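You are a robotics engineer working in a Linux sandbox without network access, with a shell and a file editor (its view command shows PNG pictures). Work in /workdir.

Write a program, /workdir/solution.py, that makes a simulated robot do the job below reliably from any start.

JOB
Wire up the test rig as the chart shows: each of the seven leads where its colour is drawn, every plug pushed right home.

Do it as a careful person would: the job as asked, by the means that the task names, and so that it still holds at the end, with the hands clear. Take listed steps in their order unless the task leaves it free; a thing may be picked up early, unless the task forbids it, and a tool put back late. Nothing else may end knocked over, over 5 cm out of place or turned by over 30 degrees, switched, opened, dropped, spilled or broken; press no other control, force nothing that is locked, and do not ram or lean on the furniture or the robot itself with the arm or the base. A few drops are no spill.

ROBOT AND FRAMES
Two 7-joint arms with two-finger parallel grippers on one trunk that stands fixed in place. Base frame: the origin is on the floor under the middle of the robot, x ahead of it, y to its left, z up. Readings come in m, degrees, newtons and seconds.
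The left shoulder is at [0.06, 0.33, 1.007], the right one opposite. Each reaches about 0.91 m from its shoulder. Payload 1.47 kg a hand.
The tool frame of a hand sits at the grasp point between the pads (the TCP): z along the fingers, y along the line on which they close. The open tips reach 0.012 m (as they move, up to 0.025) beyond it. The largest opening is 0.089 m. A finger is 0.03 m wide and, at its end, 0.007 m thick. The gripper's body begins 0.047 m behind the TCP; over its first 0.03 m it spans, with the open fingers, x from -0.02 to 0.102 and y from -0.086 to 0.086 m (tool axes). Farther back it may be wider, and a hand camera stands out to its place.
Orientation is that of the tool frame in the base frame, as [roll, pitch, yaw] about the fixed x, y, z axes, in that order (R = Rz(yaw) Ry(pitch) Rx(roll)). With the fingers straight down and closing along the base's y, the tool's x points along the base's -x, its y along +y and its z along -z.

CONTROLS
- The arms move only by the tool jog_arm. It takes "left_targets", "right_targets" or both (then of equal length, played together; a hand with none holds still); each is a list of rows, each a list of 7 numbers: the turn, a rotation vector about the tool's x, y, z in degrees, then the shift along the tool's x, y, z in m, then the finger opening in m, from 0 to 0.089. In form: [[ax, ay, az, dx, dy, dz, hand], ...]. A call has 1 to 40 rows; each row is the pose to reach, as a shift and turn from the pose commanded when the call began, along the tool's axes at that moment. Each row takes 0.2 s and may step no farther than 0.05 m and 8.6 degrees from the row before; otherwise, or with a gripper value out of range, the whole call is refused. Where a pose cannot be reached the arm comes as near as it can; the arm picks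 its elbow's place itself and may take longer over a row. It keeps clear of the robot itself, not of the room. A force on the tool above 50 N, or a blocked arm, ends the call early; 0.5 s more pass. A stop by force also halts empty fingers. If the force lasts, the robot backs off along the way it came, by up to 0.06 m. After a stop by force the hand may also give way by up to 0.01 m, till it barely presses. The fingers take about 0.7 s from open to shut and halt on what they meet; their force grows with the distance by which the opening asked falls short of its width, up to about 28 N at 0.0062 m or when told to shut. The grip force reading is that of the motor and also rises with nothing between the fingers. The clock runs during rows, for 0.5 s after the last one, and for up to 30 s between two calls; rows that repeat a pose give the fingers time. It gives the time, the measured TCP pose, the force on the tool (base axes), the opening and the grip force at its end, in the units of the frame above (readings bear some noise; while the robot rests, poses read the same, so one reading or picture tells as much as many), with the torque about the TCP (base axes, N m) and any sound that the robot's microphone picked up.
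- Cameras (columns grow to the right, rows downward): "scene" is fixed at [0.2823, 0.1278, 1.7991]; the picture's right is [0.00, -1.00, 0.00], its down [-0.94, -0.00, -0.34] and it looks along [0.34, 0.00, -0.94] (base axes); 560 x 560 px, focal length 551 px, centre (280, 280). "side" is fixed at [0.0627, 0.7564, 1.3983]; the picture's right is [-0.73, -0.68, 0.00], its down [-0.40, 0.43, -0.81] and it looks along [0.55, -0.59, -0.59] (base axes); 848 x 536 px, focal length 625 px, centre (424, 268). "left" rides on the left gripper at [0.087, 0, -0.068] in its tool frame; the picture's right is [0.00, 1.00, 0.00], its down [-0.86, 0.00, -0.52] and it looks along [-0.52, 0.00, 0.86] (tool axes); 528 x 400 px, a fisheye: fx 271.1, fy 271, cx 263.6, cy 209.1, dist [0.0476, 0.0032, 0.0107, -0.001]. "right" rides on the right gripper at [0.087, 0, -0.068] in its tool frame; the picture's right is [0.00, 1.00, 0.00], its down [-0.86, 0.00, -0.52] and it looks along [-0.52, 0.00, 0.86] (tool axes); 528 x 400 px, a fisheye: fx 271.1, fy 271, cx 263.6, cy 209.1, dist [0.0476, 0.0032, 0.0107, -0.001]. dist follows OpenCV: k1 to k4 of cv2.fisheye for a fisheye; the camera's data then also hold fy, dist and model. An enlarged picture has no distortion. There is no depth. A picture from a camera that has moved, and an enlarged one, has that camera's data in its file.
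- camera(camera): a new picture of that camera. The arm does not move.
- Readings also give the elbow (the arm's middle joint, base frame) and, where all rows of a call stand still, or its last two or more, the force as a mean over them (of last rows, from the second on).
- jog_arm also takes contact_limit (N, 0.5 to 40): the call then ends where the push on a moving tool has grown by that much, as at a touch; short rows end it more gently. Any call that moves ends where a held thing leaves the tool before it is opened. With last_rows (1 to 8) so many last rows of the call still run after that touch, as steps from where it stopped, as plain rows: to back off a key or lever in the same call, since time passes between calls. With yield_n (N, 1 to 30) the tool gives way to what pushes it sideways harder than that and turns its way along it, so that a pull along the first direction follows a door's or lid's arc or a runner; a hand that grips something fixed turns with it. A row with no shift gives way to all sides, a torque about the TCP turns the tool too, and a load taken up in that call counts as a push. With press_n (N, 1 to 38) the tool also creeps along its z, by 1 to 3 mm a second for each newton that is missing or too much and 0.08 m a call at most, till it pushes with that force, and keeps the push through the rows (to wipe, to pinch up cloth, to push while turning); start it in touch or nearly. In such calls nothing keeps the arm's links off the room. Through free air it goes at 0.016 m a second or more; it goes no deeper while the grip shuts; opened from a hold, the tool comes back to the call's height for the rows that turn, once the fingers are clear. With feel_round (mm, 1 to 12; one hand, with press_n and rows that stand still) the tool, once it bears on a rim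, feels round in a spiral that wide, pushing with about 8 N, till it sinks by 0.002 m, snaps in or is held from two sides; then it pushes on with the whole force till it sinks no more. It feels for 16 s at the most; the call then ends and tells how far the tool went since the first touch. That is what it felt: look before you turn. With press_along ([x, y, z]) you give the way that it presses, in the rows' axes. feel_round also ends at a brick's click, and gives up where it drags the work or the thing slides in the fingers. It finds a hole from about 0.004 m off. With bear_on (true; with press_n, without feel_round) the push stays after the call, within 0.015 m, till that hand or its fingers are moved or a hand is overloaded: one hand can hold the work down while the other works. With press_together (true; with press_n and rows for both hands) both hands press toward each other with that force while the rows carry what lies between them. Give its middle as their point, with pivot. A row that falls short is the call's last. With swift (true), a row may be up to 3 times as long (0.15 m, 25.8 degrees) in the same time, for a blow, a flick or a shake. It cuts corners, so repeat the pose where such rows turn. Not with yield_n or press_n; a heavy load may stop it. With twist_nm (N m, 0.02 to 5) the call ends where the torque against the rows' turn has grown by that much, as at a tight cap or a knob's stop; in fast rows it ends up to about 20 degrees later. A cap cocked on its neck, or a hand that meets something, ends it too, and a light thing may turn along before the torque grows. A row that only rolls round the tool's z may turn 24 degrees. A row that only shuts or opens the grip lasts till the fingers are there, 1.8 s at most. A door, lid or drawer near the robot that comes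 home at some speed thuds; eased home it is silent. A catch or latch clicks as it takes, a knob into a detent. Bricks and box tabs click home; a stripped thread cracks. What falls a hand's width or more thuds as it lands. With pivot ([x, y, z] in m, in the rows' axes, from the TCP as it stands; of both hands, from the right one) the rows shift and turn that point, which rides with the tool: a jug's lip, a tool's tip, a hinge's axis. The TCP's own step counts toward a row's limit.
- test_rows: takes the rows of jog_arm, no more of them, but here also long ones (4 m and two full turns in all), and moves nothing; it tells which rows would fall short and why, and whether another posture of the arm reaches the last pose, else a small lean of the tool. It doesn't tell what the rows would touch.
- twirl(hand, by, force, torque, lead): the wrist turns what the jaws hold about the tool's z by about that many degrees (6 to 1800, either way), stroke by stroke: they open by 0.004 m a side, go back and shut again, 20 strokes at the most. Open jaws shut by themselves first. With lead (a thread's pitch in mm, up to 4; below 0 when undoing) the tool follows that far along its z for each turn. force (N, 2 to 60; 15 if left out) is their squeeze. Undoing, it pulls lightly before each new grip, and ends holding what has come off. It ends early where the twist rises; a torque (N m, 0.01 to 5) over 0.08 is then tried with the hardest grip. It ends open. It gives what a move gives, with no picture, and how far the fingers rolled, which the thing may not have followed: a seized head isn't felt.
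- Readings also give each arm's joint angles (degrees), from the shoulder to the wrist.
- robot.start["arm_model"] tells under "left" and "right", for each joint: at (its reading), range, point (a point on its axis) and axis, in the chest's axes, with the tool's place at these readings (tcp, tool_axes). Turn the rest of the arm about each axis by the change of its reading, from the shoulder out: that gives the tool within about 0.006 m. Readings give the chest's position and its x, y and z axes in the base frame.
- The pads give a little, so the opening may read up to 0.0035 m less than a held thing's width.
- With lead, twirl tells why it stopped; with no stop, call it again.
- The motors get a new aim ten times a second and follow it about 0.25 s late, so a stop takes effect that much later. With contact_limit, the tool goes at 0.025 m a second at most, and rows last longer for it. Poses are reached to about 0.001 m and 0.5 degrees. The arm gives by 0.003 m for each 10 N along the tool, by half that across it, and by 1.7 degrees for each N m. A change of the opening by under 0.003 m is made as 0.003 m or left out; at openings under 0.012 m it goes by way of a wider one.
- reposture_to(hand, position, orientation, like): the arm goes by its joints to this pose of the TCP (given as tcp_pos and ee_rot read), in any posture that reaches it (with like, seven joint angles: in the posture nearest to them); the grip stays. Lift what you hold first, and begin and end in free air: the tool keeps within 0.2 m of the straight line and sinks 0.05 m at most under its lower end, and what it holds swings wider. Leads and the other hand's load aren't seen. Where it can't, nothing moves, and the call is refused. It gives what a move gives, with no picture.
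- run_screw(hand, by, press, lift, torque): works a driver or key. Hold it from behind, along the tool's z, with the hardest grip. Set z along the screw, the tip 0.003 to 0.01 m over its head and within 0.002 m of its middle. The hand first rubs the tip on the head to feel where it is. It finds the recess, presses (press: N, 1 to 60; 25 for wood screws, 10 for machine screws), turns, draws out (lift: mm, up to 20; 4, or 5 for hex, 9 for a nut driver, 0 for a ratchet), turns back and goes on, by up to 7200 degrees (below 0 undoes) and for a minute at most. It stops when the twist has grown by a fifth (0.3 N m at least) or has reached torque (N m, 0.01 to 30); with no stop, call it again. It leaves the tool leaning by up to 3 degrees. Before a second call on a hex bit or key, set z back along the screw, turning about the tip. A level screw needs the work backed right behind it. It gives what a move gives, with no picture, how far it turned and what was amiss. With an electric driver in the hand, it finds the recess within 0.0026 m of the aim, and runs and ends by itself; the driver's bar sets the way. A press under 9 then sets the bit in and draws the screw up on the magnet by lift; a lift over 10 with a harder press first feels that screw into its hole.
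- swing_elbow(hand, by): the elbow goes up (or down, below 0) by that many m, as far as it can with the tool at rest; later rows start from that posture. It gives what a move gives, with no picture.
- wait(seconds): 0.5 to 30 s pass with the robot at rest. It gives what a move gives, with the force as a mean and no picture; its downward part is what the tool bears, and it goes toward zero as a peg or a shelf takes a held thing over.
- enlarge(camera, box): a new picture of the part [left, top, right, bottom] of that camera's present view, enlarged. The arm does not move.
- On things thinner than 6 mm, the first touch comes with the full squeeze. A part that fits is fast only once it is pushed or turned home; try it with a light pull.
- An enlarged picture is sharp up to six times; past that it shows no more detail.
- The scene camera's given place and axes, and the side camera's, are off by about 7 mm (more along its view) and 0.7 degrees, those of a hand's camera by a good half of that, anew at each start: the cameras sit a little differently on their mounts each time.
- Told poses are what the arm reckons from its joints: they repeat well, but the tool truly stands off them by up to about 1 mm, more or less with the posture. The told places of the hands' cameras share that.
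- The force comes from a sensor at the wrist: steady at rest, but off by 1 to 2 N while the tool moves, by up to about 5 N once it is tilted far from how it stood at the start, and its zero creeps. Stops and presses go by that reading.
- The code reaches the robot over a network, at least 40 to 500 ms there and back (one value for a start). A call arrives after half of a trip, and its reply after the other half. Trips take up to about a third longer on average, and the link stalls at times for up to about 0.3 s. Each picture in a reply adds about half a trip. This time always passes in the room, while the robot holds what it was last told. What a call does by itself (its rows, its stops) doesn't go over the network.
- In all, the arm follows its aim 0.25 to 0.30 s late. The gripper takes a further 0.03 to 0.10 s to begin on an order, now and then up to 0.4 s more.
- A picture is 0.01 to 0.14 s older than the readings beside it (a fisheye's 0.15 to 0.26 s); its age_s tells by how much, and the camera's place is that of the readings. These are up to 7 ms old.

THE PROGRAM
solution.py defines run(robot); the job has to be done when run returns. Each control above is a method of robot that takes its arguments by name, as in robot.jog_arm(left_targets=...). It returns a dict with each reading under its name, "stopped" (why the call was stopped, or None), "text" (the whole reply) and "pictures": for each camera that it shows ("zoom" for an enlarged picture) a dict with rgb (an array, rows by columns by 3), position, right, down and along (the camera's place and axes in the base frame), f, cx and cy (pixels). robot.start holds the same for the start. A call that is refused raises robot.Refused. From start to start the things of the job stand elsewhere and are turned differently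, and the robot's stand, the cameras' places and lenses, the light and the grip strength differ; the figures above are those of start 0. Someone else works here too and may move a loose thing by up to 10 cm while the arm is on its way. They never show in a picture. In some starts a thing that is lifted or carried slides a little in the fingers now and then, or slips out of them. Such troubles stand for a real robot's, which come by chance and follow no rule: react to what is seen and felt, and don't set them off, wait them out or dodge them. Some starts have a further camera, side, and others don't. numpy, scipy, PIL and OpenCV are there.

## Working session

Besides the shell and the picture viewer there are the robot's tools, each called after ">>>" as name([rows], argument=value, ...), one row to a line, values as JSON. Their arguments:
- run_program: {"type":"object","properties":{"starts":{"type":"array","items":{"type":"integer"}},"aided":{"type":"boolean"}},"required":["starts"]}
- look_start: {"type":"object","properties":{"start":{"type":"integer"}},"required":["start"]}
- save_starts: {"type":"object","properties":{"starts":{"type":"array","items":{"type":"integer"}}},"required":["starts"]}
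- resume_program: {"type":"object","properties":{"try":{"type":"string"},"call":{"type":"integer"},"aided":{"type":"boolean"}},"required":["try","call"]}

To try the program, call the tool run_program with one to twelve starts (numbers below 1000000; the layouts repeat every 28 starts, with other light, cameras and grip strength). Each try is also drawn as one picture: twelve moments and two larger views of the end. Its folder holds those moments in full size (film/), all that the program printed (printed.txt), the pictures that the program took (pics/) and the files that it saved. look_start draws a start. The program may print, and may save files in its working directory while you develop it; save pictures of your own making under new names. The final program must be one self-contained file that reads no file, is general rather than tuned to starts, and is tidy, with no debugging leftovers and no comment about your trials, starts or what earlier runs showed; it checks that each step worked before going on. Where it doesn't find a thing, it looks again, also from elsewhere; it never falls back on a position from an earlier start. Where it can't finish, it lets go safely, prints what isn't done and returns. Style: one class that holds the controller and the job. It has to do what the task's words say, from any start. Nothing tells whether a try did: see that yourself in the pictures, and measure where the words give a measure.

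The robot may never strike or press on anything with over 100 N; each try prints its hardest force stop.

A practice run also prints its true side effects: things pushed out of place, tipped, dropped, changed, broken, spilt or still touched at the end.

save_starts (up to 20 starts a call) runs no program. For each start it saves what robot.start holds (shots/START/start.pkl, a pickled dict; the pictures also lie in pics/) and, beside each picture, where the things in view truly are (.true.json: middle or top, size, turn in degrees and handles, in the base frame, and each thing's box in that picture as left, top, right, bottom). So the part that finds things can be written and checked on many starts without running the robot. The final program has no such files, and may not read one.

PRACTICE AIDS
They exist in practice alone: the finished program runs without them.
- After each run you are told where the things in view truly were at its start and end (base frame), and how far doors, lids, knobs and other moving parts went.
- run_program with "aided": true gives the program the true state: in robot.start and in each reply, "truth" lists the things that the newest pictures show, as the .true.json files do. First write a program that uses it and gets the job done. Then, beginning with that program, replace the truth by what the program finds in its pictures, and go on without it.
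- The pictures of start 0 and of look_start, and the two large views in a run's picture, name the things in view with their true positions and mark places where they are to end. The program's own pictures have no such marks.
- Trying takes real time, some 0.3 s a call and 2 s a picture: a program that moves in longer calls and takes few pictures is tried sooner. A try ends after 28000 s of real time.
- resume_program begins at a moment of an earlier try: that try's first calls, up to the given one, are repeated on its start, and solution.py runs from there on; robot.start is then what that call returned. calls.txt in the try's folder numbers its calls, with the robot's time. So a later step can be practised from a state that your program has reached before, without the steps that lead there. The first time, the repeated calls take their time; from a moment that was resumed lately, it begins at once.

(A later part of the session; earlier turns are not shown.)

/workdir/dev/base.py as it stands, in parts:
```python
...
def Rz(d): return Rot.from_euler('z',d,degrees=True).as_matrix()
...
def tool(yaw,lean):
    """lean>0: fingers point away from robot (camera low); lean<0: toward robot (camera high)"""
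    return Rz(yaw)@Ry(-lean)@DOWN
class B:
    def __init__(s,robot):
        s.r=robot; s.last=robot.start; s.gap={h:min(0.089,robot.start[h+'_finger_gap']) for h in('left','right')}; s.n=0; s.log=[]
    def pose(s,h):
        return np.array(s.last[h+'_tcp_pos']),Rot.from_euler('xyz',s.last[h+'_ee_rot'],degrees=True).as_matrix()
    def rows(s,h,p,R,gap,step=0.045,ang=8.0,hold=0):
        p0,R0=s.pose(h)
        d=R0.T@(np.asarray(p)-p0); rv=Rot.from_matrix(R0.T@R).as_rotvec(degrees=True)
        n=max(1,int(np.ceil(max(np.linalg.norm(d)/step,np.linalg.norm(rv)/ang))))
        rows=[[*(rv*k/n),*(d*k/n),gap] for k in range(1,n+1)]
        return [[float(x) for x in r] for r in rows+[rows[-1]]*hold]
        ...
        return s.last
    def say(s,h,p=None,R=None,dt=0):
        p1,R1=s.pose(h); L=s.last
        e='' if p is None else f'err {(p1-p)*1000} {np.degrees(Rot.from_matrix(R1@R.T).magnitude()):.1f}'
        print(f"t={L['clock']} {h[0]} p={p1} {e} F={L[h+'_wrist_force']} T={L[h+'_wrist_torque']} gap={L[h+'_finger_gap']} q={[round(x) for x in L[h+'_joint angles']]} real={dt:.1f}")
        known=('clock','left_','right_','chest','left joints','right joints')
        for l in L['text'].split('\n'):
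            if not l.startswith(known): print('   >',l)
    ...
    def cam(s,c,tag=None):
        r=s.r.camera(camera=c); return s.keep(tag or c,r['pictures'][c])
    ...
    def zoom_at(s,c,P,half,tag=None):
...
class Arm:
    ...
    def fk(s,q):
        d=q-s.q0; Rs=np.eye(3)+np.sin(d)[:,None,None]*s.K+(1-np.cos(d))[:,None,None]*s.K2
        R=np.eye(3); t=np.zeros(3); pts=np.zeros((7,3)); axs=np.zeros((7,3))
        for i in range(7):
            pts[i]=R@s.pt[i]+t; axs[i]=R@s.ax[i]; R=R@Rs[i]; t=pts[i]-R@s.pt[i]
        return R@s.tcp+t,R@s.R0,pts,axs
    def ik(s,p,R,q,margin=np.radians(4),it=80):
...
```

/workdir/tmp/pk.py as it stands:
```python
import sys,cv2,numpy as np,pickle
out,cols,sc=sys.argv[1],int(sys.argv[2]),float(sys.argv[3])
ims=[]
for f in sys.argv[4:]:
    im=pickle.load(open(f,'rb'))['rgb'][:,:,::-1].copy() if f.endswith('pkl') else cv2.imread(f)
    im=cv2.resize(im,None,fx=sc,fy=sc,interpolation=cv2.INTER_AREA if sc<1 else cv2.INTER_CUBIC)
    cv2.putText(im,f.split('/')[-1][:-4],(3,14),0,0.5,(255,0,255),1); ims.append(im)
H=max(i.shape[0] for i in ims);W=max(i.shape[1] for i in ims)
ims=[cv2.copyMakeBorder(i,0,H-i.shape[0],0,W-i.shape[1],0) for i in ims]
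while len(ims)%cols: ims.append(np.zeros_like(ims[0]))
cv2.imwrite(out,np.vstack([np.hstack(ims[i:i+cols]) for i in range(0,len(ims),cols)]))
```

```bash
cd /workdir; python3 - <<'E'
import re
s=open('dev/base.py').read()
a=s.index("    def rows(s,h"); b=s.index("    def say(s")
new='''    def cmd(s,h):
        if h not in s.c: s.c[h]=s.pose(h)
        return s.c[h]
    def rows(s,h,way,gap,step=0.045,ang=8.0,hold=0):
        p0,R0=s.cmd(h); pa,Ra=p0,R0; rows=[]
        for p,R in way:
            rv=Rot.from_matrix(Ra.T@R).as_rotvec()
            n=max(1,int(np.ceil(max(np.linalg.norm(p-pa)/step,np.degrees(np.linalg.norm(rv))/ang)-1e-6)))
            for k in range(1,n+1):
                Rk=Ra@Rot.from_rotvec(rv*k/n).as_matrix()
                rows.append([*Rot.from_matrix(R0.T@Rk).as_rotvec(degrees=True),*(R0.T@(pa+(p-pa)*k/n-p0)),gap])
            pa,Ra=p,R
        return [[float(x) for x in r] for r in rows+[rows[-1]]*hold]
    def move(s,h,p=None,R=None,gap=None,step=0.045,ang=8.0,hold=1,say=True,via=(),along=None,**kw):
        p0,R0=s.cmd(h)
        p=p0 if p is None else np.asarray(p,float); R=R0 if R is None else R
        if gap is not None: s.gap[h]=gap
        if along is not None: kw['press_along']=[float(x) for x in R0.T@np.array(along,float)]
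        t=time.time()
        s.last=s.r.jog_arm(**{h+'_targets':s.rows(h,list(via)+[(p,R)],s.gap[h],step,ang,hold)},**kw)
        p1,R1=s.pose(h)
        free=not s.last['stopped'] and 'out of reach' not in s.last['text'] and not({'press_n','yield_n'}&set(kw))
        s.c[h]=(p,R) if free else (p1,R1)
        if say: s.say(h,p,R,time.time()-t)
        return s.last
    def repost(s,h,p,R,like=None):
        kw={} if like is None else dict(like=[float(x) for x in like])
        t=time.time()
        s.last=s.r.reposture_to(hand=h,position=[float(x) for x in p],orientation=[float(x) for x in Rot.from_matrix(R).as_euler('xyz',degrees=True)],**kw)
        s.c[h]=(np.array(p,float),R); s.say(h,p,R,time.time()-t)
'''
s=s[:a]+new+s[b:]
s=s.replace("s.n=0; s.log=[]","s.n=0; s.log=[]; s.c={}")
s=s.replace("e='' if p is None else f'err {(p1-p)*1000} ","e='' if p is None else f'err {((p1-p)*1000).round(1)} ")
open('dev/base.py','w').write(s)
E
cat > dev/e5.py <<'E'
def truth(b,name):
    return [t for t in b.last['truth'] if t['name']==name]
def tp(b,name): print('   T',[(t['centre'],t['yaw'],t['tilt']) for t in truth(b,name)])
def low(R):
    c=[R@[x,0,0.025] for x in(-0.015,0.015)]; return min(c,key=lambda v:v[2])
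def pick(b,h,c,phi,lean,back,w,near=False):
    p=Rz(phi)@[1,0,0]; R=tool(phi+180,lean)
    C1=np.array(c)-p*back; C1[2]=0.75
    tcp=C1-(low(R) if lean<-10 else R@[0,0,0.025])
    if not near: b.move(h,tcp+[0,0,0.06],R,w+0.012)
    b.move(h,tcp+[0,0,0.005],R,w+0.012,step=0.02)
    b.zoom_at(h,c,60,'prepick')
    b.move(h,tcp+[0,0,-0.004],R,step=0.002,contact_limit=2.0)
    print('touch',b.pose(h)[0][2]-tcp[2])
    b.move(h,b.pose(h)[0]+[0,0,0.001],R)
    b.move(h,gap=0.0)
    b.zoom_at(h,c,60,'picked')
    p1,R1=b.pose(h)
    return R1.T@(np.array(c)-p1),R
def run(robot):
    b=B(robot); h='right'; N='white plug'
    t=truth(b,N)[0]
    b.move(h,[0.58,-0.2,0.98],tool(-16,-10),0.03)
    ct,R=pick(b,h,t['centre'],t['yaw']-90,-20,0.003,0.017)
    b.move(h,b.pose(h)[0]+[0,0,0.03],R); tp(b,N)
    R=tool(-40,-20); G=np.array([0.49,-0.14,0.7545])
    b.move(h,G-R@ct+[0,0,0.02],R,step=0.02,ang=5); tp(b,N)
    b.move(h,G-R@ct+[0,0,-0.003],R,step=0.004,contact_limit=2); tp(b,N)
    b.move(h,gap=0.029); tp(b,N)
    b.cam('scene')
    b.move(h,b.pose(h)[0]+[0,0,0.004],R)
    t=truth(b,N)[0]
    ct,R=pick(b,h,t['centre'],t['yaw']-90,-57,0.012,0.017,near=True); tp(b,N)
    tipt=ct+R.T@Rz(t['yaw']-90)@[0.0175,0,0]
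    b.move(h,b.pose(h)[0]+[0,0,0.08],R)
    S=np.array([0.5443,0.0235,0.7855]); R2=tool(0,33)
    b.move(h,S+[0,0,0.06]-R2@tipt,R2,step=0.02,ang=5)
    b.move(h,S+[0,0,0.004]-R2@tipt,R2,step=0.02); tp(b,N)
    b.zoom_at(h,S+[0,0,0.01],60,'hover'); b.zoom_at('side',S+[0,0,0.02],45,'side'); b.cam('scene')
    b.move(h,hold=2,along=[0,0,-1],press_n=20,feel_round=3); tp(b,N)
    b.zoom_at(h,S+[0,0,0.01],60,'in'); b.zoom_at('side',S+[0,0,0.02],45,'side')
E
cat dev/base.py dev/e5.py > solution.py
```

```text
(no output)
```

>>> run_program(starts=[0], aided=true)

```text
start 0: the program ran to its end; ended at 46 s after 29 calls; force stops 0; side effects: tr white lead a is still touched; picture: runs/009_start0/film.png
truly, at the start (base frame, m): black lead middle [0.658, 0.296, 0.753]; black plug middle [0.53, 0.311, 0.756], turned -89.0 degrees; black plug middle [0.531, 0.277, 0.756], turned -89.0 degrees; red lead middle [0.707, 0.357, 0.753]; red plug middle [0.59, 0.383, 0.756], turned -72.0 degrees; red plug middle [0.601, 0.351, 0.756], turned -72.0 degrees; yellow lead middle [0.596, 0.415, 0.753]; yellow plug middle [0.468, 0.393, 0.756], turned -73.0 degrees; yellow plug middle [0.478, 0.36, 0.756], turned -73.0 degrees; grey lead middle [0.625, 0.576, 0.753]; grey plug middle [0.506, 0.529, 0.756], turned -51.0 degrees; grey plug middle [0.527, 0.503, 0.756], turned -51.0 degrees; white lead middle [0.702, -0.17, 0.754]; white plug middle [0.592, -0.111, 0.754], turned -106.0 degrees; white plug middle [0.582, -0.139, 0.754], turned -111.0 degrees; blue lead middle [0.716, -0.179, 0.754]
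truly, at the end (base frame, m): black lead middle [0.658, 0.296, 0.753]; black plug middle [0.53, 0.311, 0.756], turned -89.0 degrees; black plug middle [0.531, 0.277, 0.756], turned -89.0 degrees; red lead middle [0.707, 0.357, 0.753]; red plug middle [0.59, 0.383, 0.756], turned -72.0 degrees; red plug middle [0.601, 0.351, 0.756], turned -72.0 degrees; yellow lead middle [0.596, 0.415, 0.753]; yellow plug middle [0.468, 0.393, 0.756], turned -73.0 degrees; yellow plug middle [0.478, 0.36, 0.756], turned -73.0 degrees; grey lead middle [0.625, 0.576, 0.753]; grey plug middle [0.506, 0.529, 0.756], turned -51.0 degrees; grey plug middle [0.527, 0.503, 0.756], turned -51.0 degrees; white lead middle [0.633, -0.072, 0.798]; white plug middle [0.542, 0.024, 0.794], turned -90.0 degrees; white plug middle [0.551, -0.153, 0.754], turned -100.0 degrees; blue lead middle [0.688, -0.13, 0.754]
l changed by as much as was asked; the commanded pose now lies on the row's line, as far along as the tool got
   T [([0.491, -0.14, 0.755], -130.0, 90), ([0.573, -0.136, 0.754], -123.0, 90)]
t=18.0 r p=[ 0.4882 -0.1379  0.7796] err [ 0.  -0.1  0. ] 0.0 F=[0.5, 1.1, -0.1] T=[-0.17, 0.08, 0.06] gap=0.0289 q=[42, 27, -26, 117, 35, 56, -147] real=3.6
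   T [([0.5, -0.143, 0.755], -98.0, 88), ([0.574, -0.135, 0.754], -123.0, 90)]
t=19.8 r p=[ 0.4882 -0.1376  0.7837] err [0.  0.3 0.1] 0.2 F=[0.4, 1.0, -0.5] T=[-0.13, 0.09, 0.06] gap=0.0289 q=[42, 26, -27, 117, 34, 56, -146] real=1.3
t=22.2 r p=[ 0.5233 -0.1466  0.7812] err [-1.3 -0.1  0. ] 0.1 F=[-0.2, 1.8, -0.9] T=[-0.14, 0.11, 0.22] gap=0.0289 q=[16, 74, -11, 40, 28, 122, -162] real=2.6
t=24.5 r p=[ 0.5245 -0.1467  0.7767] err [-0.1 -0.2  4.5] 0.0 F=[-0.5, 1.8, -0.1] T=[-0.19, 0.09, 0.25] gap=0.0293 q=[16, 75, -11, 39, 28, 122, -162] real=1.7
   > stopped in row 5 (right hand): the force on the tool changed by as much as was asked; the commanded pose now lies on the row's line, as far along as the tool got
touch 0.0005039656054428576
t=25.8 r p=[ 0.5244 -0.1465  0.7777] err [-0.1  0.2  0. ] 0.1 F=[-0.1, 1.9, -0.7] T=[-0.16, 0.08, 0.24] gap=0.0289 q=[16, 75, -11, 39, 28, 122, -162] real=2.2
t=27.4 r p=[ 0.5244 -0.1466  0.7776] err [-0.1  0.1 -0.1] 0.1 F=[-0.2, 1.9, -0.8] T=[-0.16, 0.09, 0.23] gap=0.0168 q=[16, 75, -11, 39, 28, 122, -162] real=2.3
   T [([0.5, -0.143, 0.755], -97.0, 89), ([0.574, -0.135, 0.754], -123.0, 90)]
t=29.2 r p=[ 0.524  -0.1464  0.8574] err [-0.4  0.2 -0.2] 0.1 F=[-0.2, 2.2, -0.9] T=[-0.18, 0.09, 0.26] gap=0.0168 q=[15, 67, -9, 39, 27, 128, -159] real=4.3
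t=34.1 r p=[0.5218 0.0236 0.8879] err [0.1 0.2 0.2] 0.1 F=[0.1, -1.4, 0.7] T=[0.17, 0.08, 0.12] gap=0.0168 q=[75, 18, -36, 122, -33, 22, -109] real=13.6
t=35.7 r p=[0.5216 0.0241 0.8317] err [-0.1  0.7  0. ] 0.1 F=[0.3, -1.8, 1.1] T=[0.22, 0.13, 0.14] gap=0.0168 q=[74, 26, -35, 123, -35, 14, -104] real=5.1
   T [([0.544, 0.024, 0.807], -90.0, 1), ([0.551, -0.152, 0.754], -101.0, 90)]
t=45.4 r p=[0.5184 0.024  0.8157] err [ -3.3   0.6 -16. ] 3.3 F=[1.4, -0.3, -0.1] T=[0.23, 0.16, 0.14] gap=0.0172 q=[80, 30, -42, 124, -41, 10, -94] real=20.3
   > the right tool went since the first touch: [-0.003, -0.0004, -0.0089]
   > heard: snap
   > stopped in row 3 (right hand): it sank and bears again, or is held from two sides; the commanded pose is now the measured one
   T [([0.542, 0.024, 0.794], -90.0, 4), ([0.551, -0.153, 0.754], -100.0, 90)]
```

```bash
cd /workdir; R=$(ls -d runs/* | tail -1); echo $R; cut -c1-230 $R/printed.txt | head -24; python3 tmp/pk.py tmp/a.png 4 0.6 $R/*.pkl
```

```text
runs/009_start0
t=2.1 r p=[ 0.58   -0.2005  0.9793] err [ 0.  -0.5 -0.7] 0.2 F=[0.1, 0.1, -0.2] T=[-0.02, 0.04, 0.02] gap=0.0304 q=[36, 22, -30, 88, 15, 83, -160] real=2.5
t=4.0 r p=[ 0.5889 -0.1101  0.8377] err [-0.7  0.2 -0.9] 0.2 F=[0.1, 1.1, -0.8] T=[-0.15, 0.06, 0.05] gap=0.0304 q=[34, 44, -23, 77, 26, 81, -158] real=2.0
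t=5.6 r p=[ 0.5892 -0.1102  0.7834] err [-0.4  0.1 -0.2] 0.3 F=[0.3, 1.0, -0.5] T=[-0.15, 0.07, 0.06] gap=0.0304 q=[34, 48, -23, 79, 28, 75, -160] real=1.1
t=7.8 r p=[ 0.5893 -0.11    0.7793] err [-0.3  0.3  4.7] 0.2 F=[-0.8, 0.9, 0.0] T=[-0.14, -0.05, 0.04] gap=0.0192 q=[34, 48, -22, 79, 28, 75, -160] real=2.3
   > stopped in row 5 (right hand): the force on the tool changed by as much as was asked; the commanded pose now lies on the row's line, as far along as the tool got
touch 0.0006773823304672133
t=9.0 r p=[ 0.5891 -0.1102  0.78  ] err [-0.2 -0.2 -0.3] 0.3 F=[-0.1, 0.8, -0.4] T=[-0.12, 0.02, 0.04] gap=0.0293 q=[34, 48, -22, 80, 28, 75, -160] real=0.9
t=10.5 r p=[ 0.589  -0.1101  0.7798] err [-0.3 -0.1 -0.5] 0.3 F=[-0.2, 1.0, -0.6] T=[-0.14, 0.02, 0.04] gap=0.0168 q=[34, 48, -22, 80, 28, 75, -160] real=2.2
t=12.2 r p=[ 0.5892 -0.1104  0.8095] err [ 0.2 -0.3 -0.3] 0.3 F=[0.0, 0.9, -0.6] T=[-0.12, 0.04, 0.05] gap=0.0168 q=[34, 46, -22, 79, 27, 78, -159] real=3.1
   T [([0.592, -0.111, 0.784], -106.0, 90), ([0.582, -0.138, 0.754], -112.0, 90)]
t=14.4 r p=[ 0.4877 -0.1378  0.7997] err [ 0.1  0.2 -0.6] 0.2 F=[0.7, 0.9, -0.5] T=[-0.11, 0.1, 0.07] gap=0.0172 q=[43, 24, -28, 117, 33, 58, -145] real=7.0
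   T [([0.49, -0.139, 0.775], -130.0, 90), ([0.573, -0.136, 0.754], -123.0, 90)]
t=16.6 r p=[ 0.4882 -0.1378  0.7796] err [0.6 0.2 2.3] 0.2 F=[0.3, 0.8, 0.0] T=[-0.09, 0.05, 0.05] gap=0.0172 q=[42, 27, -26, 117, 35, 56, -147] real=5.2
   > stopped in row 7 (right hand): the force on the tool changed by as much as was asked; the commanded pose now lies on the row's line, as far along as the tool got
   T [([0.491, -0.14, 0.755], -130.0, 90), ([0.573, -0.136, 0.754], -123.0, 90)]
t=18.0 r p=[ 0.4882 -0.1379  0.7796] err [ 0.  -0.1  0. ] 0.0 F=[0.5, 1.1, -0.1] T=[-0.17, 0.08, 0.06] gap=0.0289 q=[42, 27, -26, 117, 35, 56, -147] real=3.6
   T [([0.5, -0.143, 0.755], -98.0, 88), ([0.574, -0.135, 0.754], -123.0, 90)]
t=19.8 r p=[ 0.4882 -0.1376  0.7837] err [0.  0.3 0.1] 0.2 F=[0.4, 1.0, -0.5] T=[-0.13, 0.09, 0.06] gap=0.0289 q=[42, 26, -27, 117, 34, 56, -146] real=1.3
t=22.2 r p=[ 0.5233 -0.1466  0.7812] err [-1.3 -0.1  0. ] 0.1 F=[-0.2, 1.8, -0.9] T=[-0.14, 0.11, 0.22] gap=0.0289 q=[16, 74, -11, 40, 28, 122, -162] real=2.6
t=24.5 r p=[ 0.5245 -0.1467  0.7767] err [-0.1 -0.2  4.5] 0.0 F=[-0.5, 1.8, -0.1] T=[-0.19, 0.09, 0.25] gap=0.0293 q=[16, 75, -11, 39, 28, 122, -162] real=1.7
   > stopped in row 5 (right hand): the force on the tool changed by as much as was asked; the commanded pose now lies on the row's line, as far along as the tool got
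touch 0.0005039656054428576
t=25.8 r p=[ 0.5244 -0.1465  0.7777] err [-0.1  0.2  0. ] 0.1 F=[-0.1, 1.9, -0.7] T=[-0.16, 0.08, 0.24] gap=0.0289 q=[16, 75, -11, 39, 28, 122, -162] real=2.2
t=27.4 r p=[ 0.5244 -0.1466  0.7776] err [-0.1  0.1 -0.1] 0.1 F=[-0.2, 1.9, -0.8] T=[-0.16, 0.09, 0.23] gap=0.0168 q=[16, 75, -11, 39, 28, 122, -162] real=2.3
```

View /workdir/tmp/a.png

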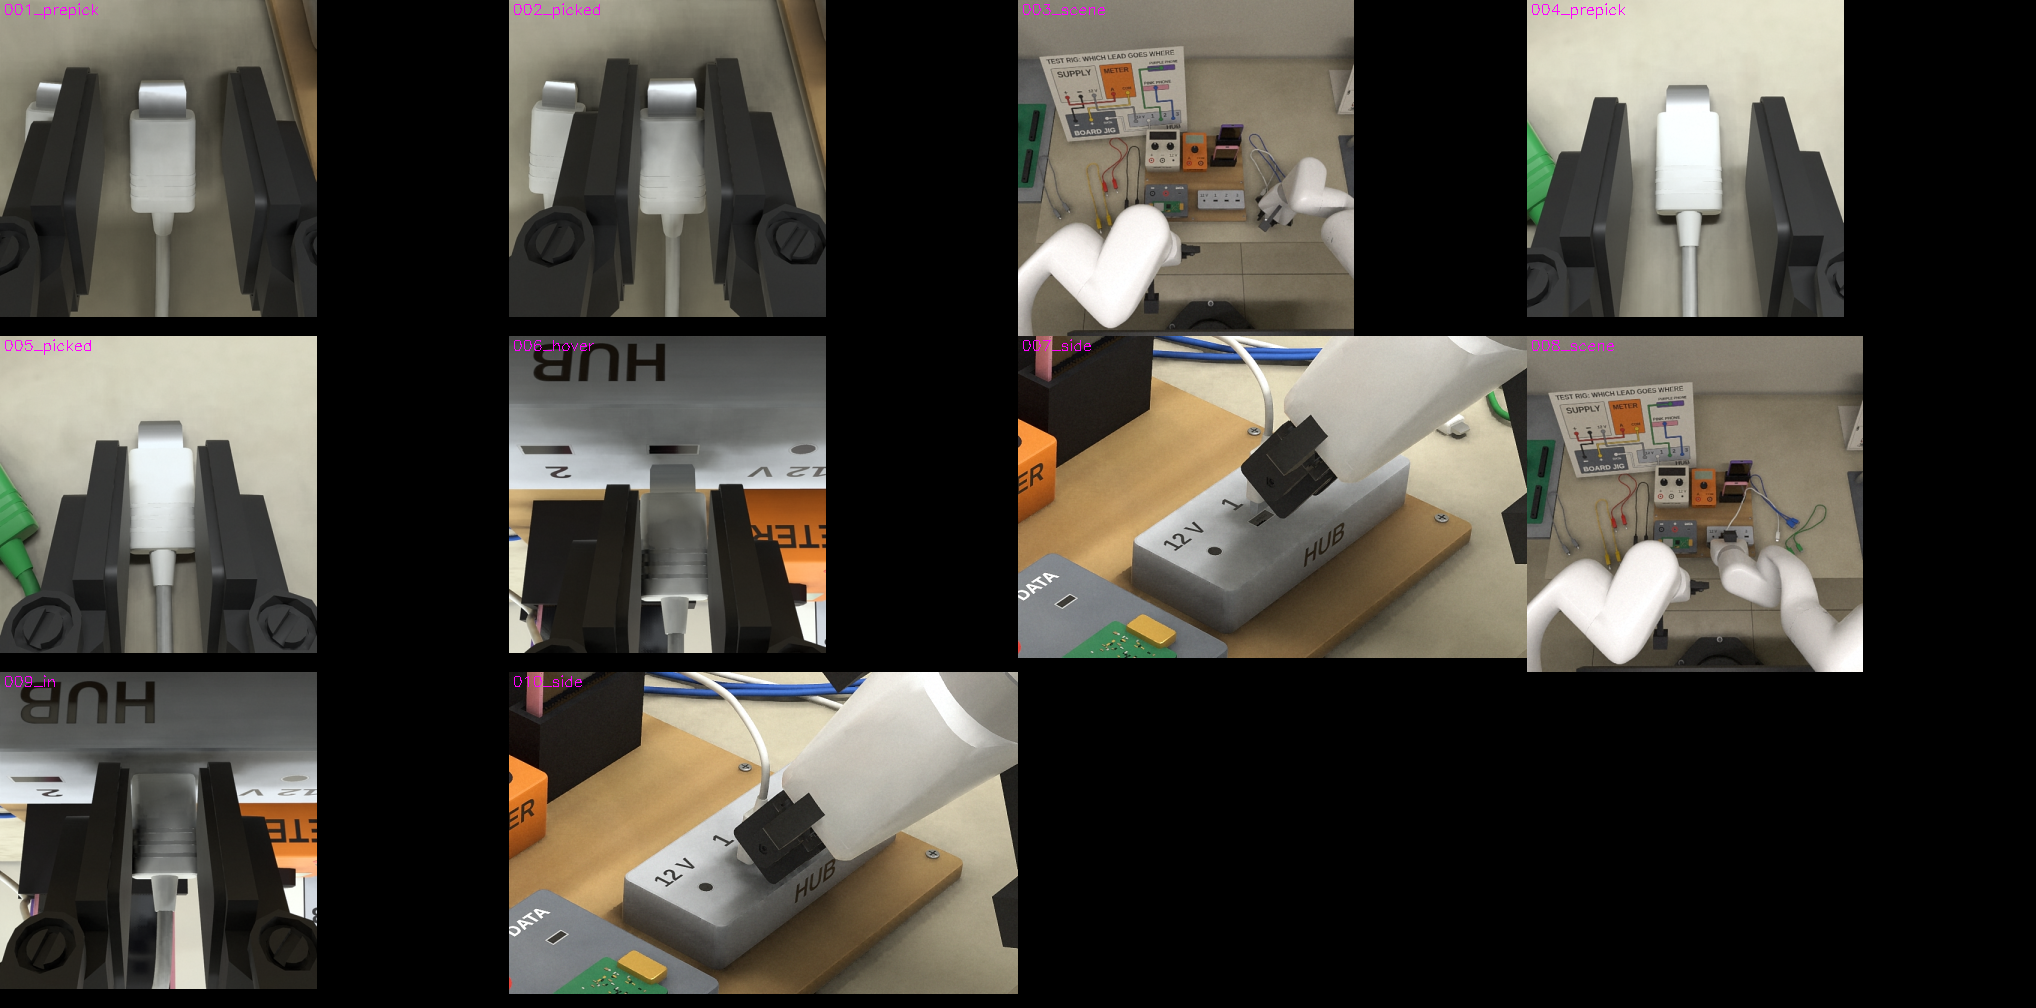

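```bash
cd /workdir; cat > tmp/ik2.py <<'E'
import sys; sys.path.insert(0,'dev')
from base import *
st=pickle.load(open('shots/0/start.pkl','rb'))
A={h:Arm(st['arm_model'][h],np.array(st['chest position'])) for h in('left','right')}
for h,sg in(('left',1),('right',-1)):
  for seed in([80,-40,-46,120,-28,88,-135],[-30,30,50,110,-30,88,-140]):
    q=np.radians(seed)
    for p,yaw,lean in(([0.50,0.36,1.04],0,-15),([0.48,0.12,1.04],0,-10),([0.55,0.0,1.02],75,-10),([0.52,0.08,0.98],0,25),([0.56,0.10,1.0],25,-30)):
        p=np.array(p)*[1,sg,1]+([0,0.1,0] if sg<0 else 0)
        q,ok=A[h].ik(p,tool(yaw*sg,lean),q); print(h,ok,np.degrees(q).round(),A[h].fk(q)[2][3])
E
python3 tmp/ik2.py
cat > dev/e6.py <<'E'
def run(robot):
    b=B(robot); T=time.time()
    like=[80,-40,-46,120,-28,88,-135]
    for h,sg in(('left',1),('right',-1)):
        b.repost(h,[0.36,0.40*sg,1.08],tool(0,0),like)
    for h,sg in(('left',1),('right',-1)):
        for i,(p,yaw,lean) in enumerate((([0.50,0.36,1.04],0,-15),([0.48,0.12,1.04],0,-10),([0.55,0.0,1.02],75,-10),([0.52,0.08,0.98],0,25),([0.55,0.10,1.0],25,-25))):
            p=np.array(p)*[1,sg,1]+([0,0.1,0] if sg<0 else 0)
            b.move(h,p,tool(yaw*sg,lean),hold=2)
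            if i<2: b.cam(h,f'{h}{i}f')
            b.zoom_at(h,[0.58,0.40 if sg>0 else -0.24,0.75] if i==0 else [0.60,0.06,0.79],120,f'{h}{i}z')
        b.move(h,[0.36,0.40*sg,1.08],tool(0,0))
    print('total',time.time()-T)
E
cat dev/base.py dev/e6.py > solution.py
```

```text
left True [ 107.  -27.  -93.   95.  -23.   98. -163.] [0.1498 0.4463 1.2658]
left True [ 139.  -18. -104.   96.  -11.   88. -144.] [0.1693 0.358  1.2824]
left True [ 171.  -29. -127.   83.  -14.   75.  -63.] [0.2338 0.3153 1.2481]
left True [ 145.    9. -114.  127.   -8.   36. -142.] [0.0684 0.2776 1.2997]
left True [ 165.  -48. -122.   61.  -13.  104. -119.] [0.3004 0.347  1.1818]
left True [ -71.   19.   79.   96.  -16.   95. -170.] [0.1429 0.4115 1.2809]
left True [ -88.  -21.  100.   96.   22.   91. -171.] [0.1084 0.2155 1.2773]
left True [-101.  -44.  102.   80.   52.   91. -100.] [0.1488 0.1333 1.2118]
left True [ -56.  -33.   81.  125.   32.   41. -171.] [0.0174 0.1752 1.2574]
left True [-138.  -46.  127.   58.   49.  117. -152.] [0.2609 0.2035 1.1864]
right True [ 122.  -20. -103.   95.  -14.   95. -158.] [ 0.1616 -0.3948  1.2791]
right True [ 165.  -29. -114.   83.  -19.   91. -129.] [ 0.2286 -0.3256  1.2522]
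right False [171. -66. -81.  65. -66.  94. -33.] [ 0.3302 -0.3202  1.1317]
right True [156. -64. -78. 107. -86.  91. -95.] [ 0.3162 -0.3898  1.1463]
right False [ 171.  -63. -100.   50.  -33.  105. -102.] [ 0.3303 -0.3203  1.1315]
right True [ -49.   13.   64.   96.   -7.   93. -164.] [ 0.1524 -0.3646  1.2878]
right True [ -15.   29.   67.   83.  -19.   91. -129.] [ 0.2291 -0.326   1.2519]
right True [ 13.  41.  45.  61. -19.  81. -55.] [ 0.267  -0.2451  1.2033]
right True [ -10.   14.   56.  111.  -39.   49. -113.] [ 0.1647 -0.3039  1.2844]
right True [   7.   56.   48.   40.  -11.  108. -114.] [ 0.3157 -0.2594  1.1423]
```

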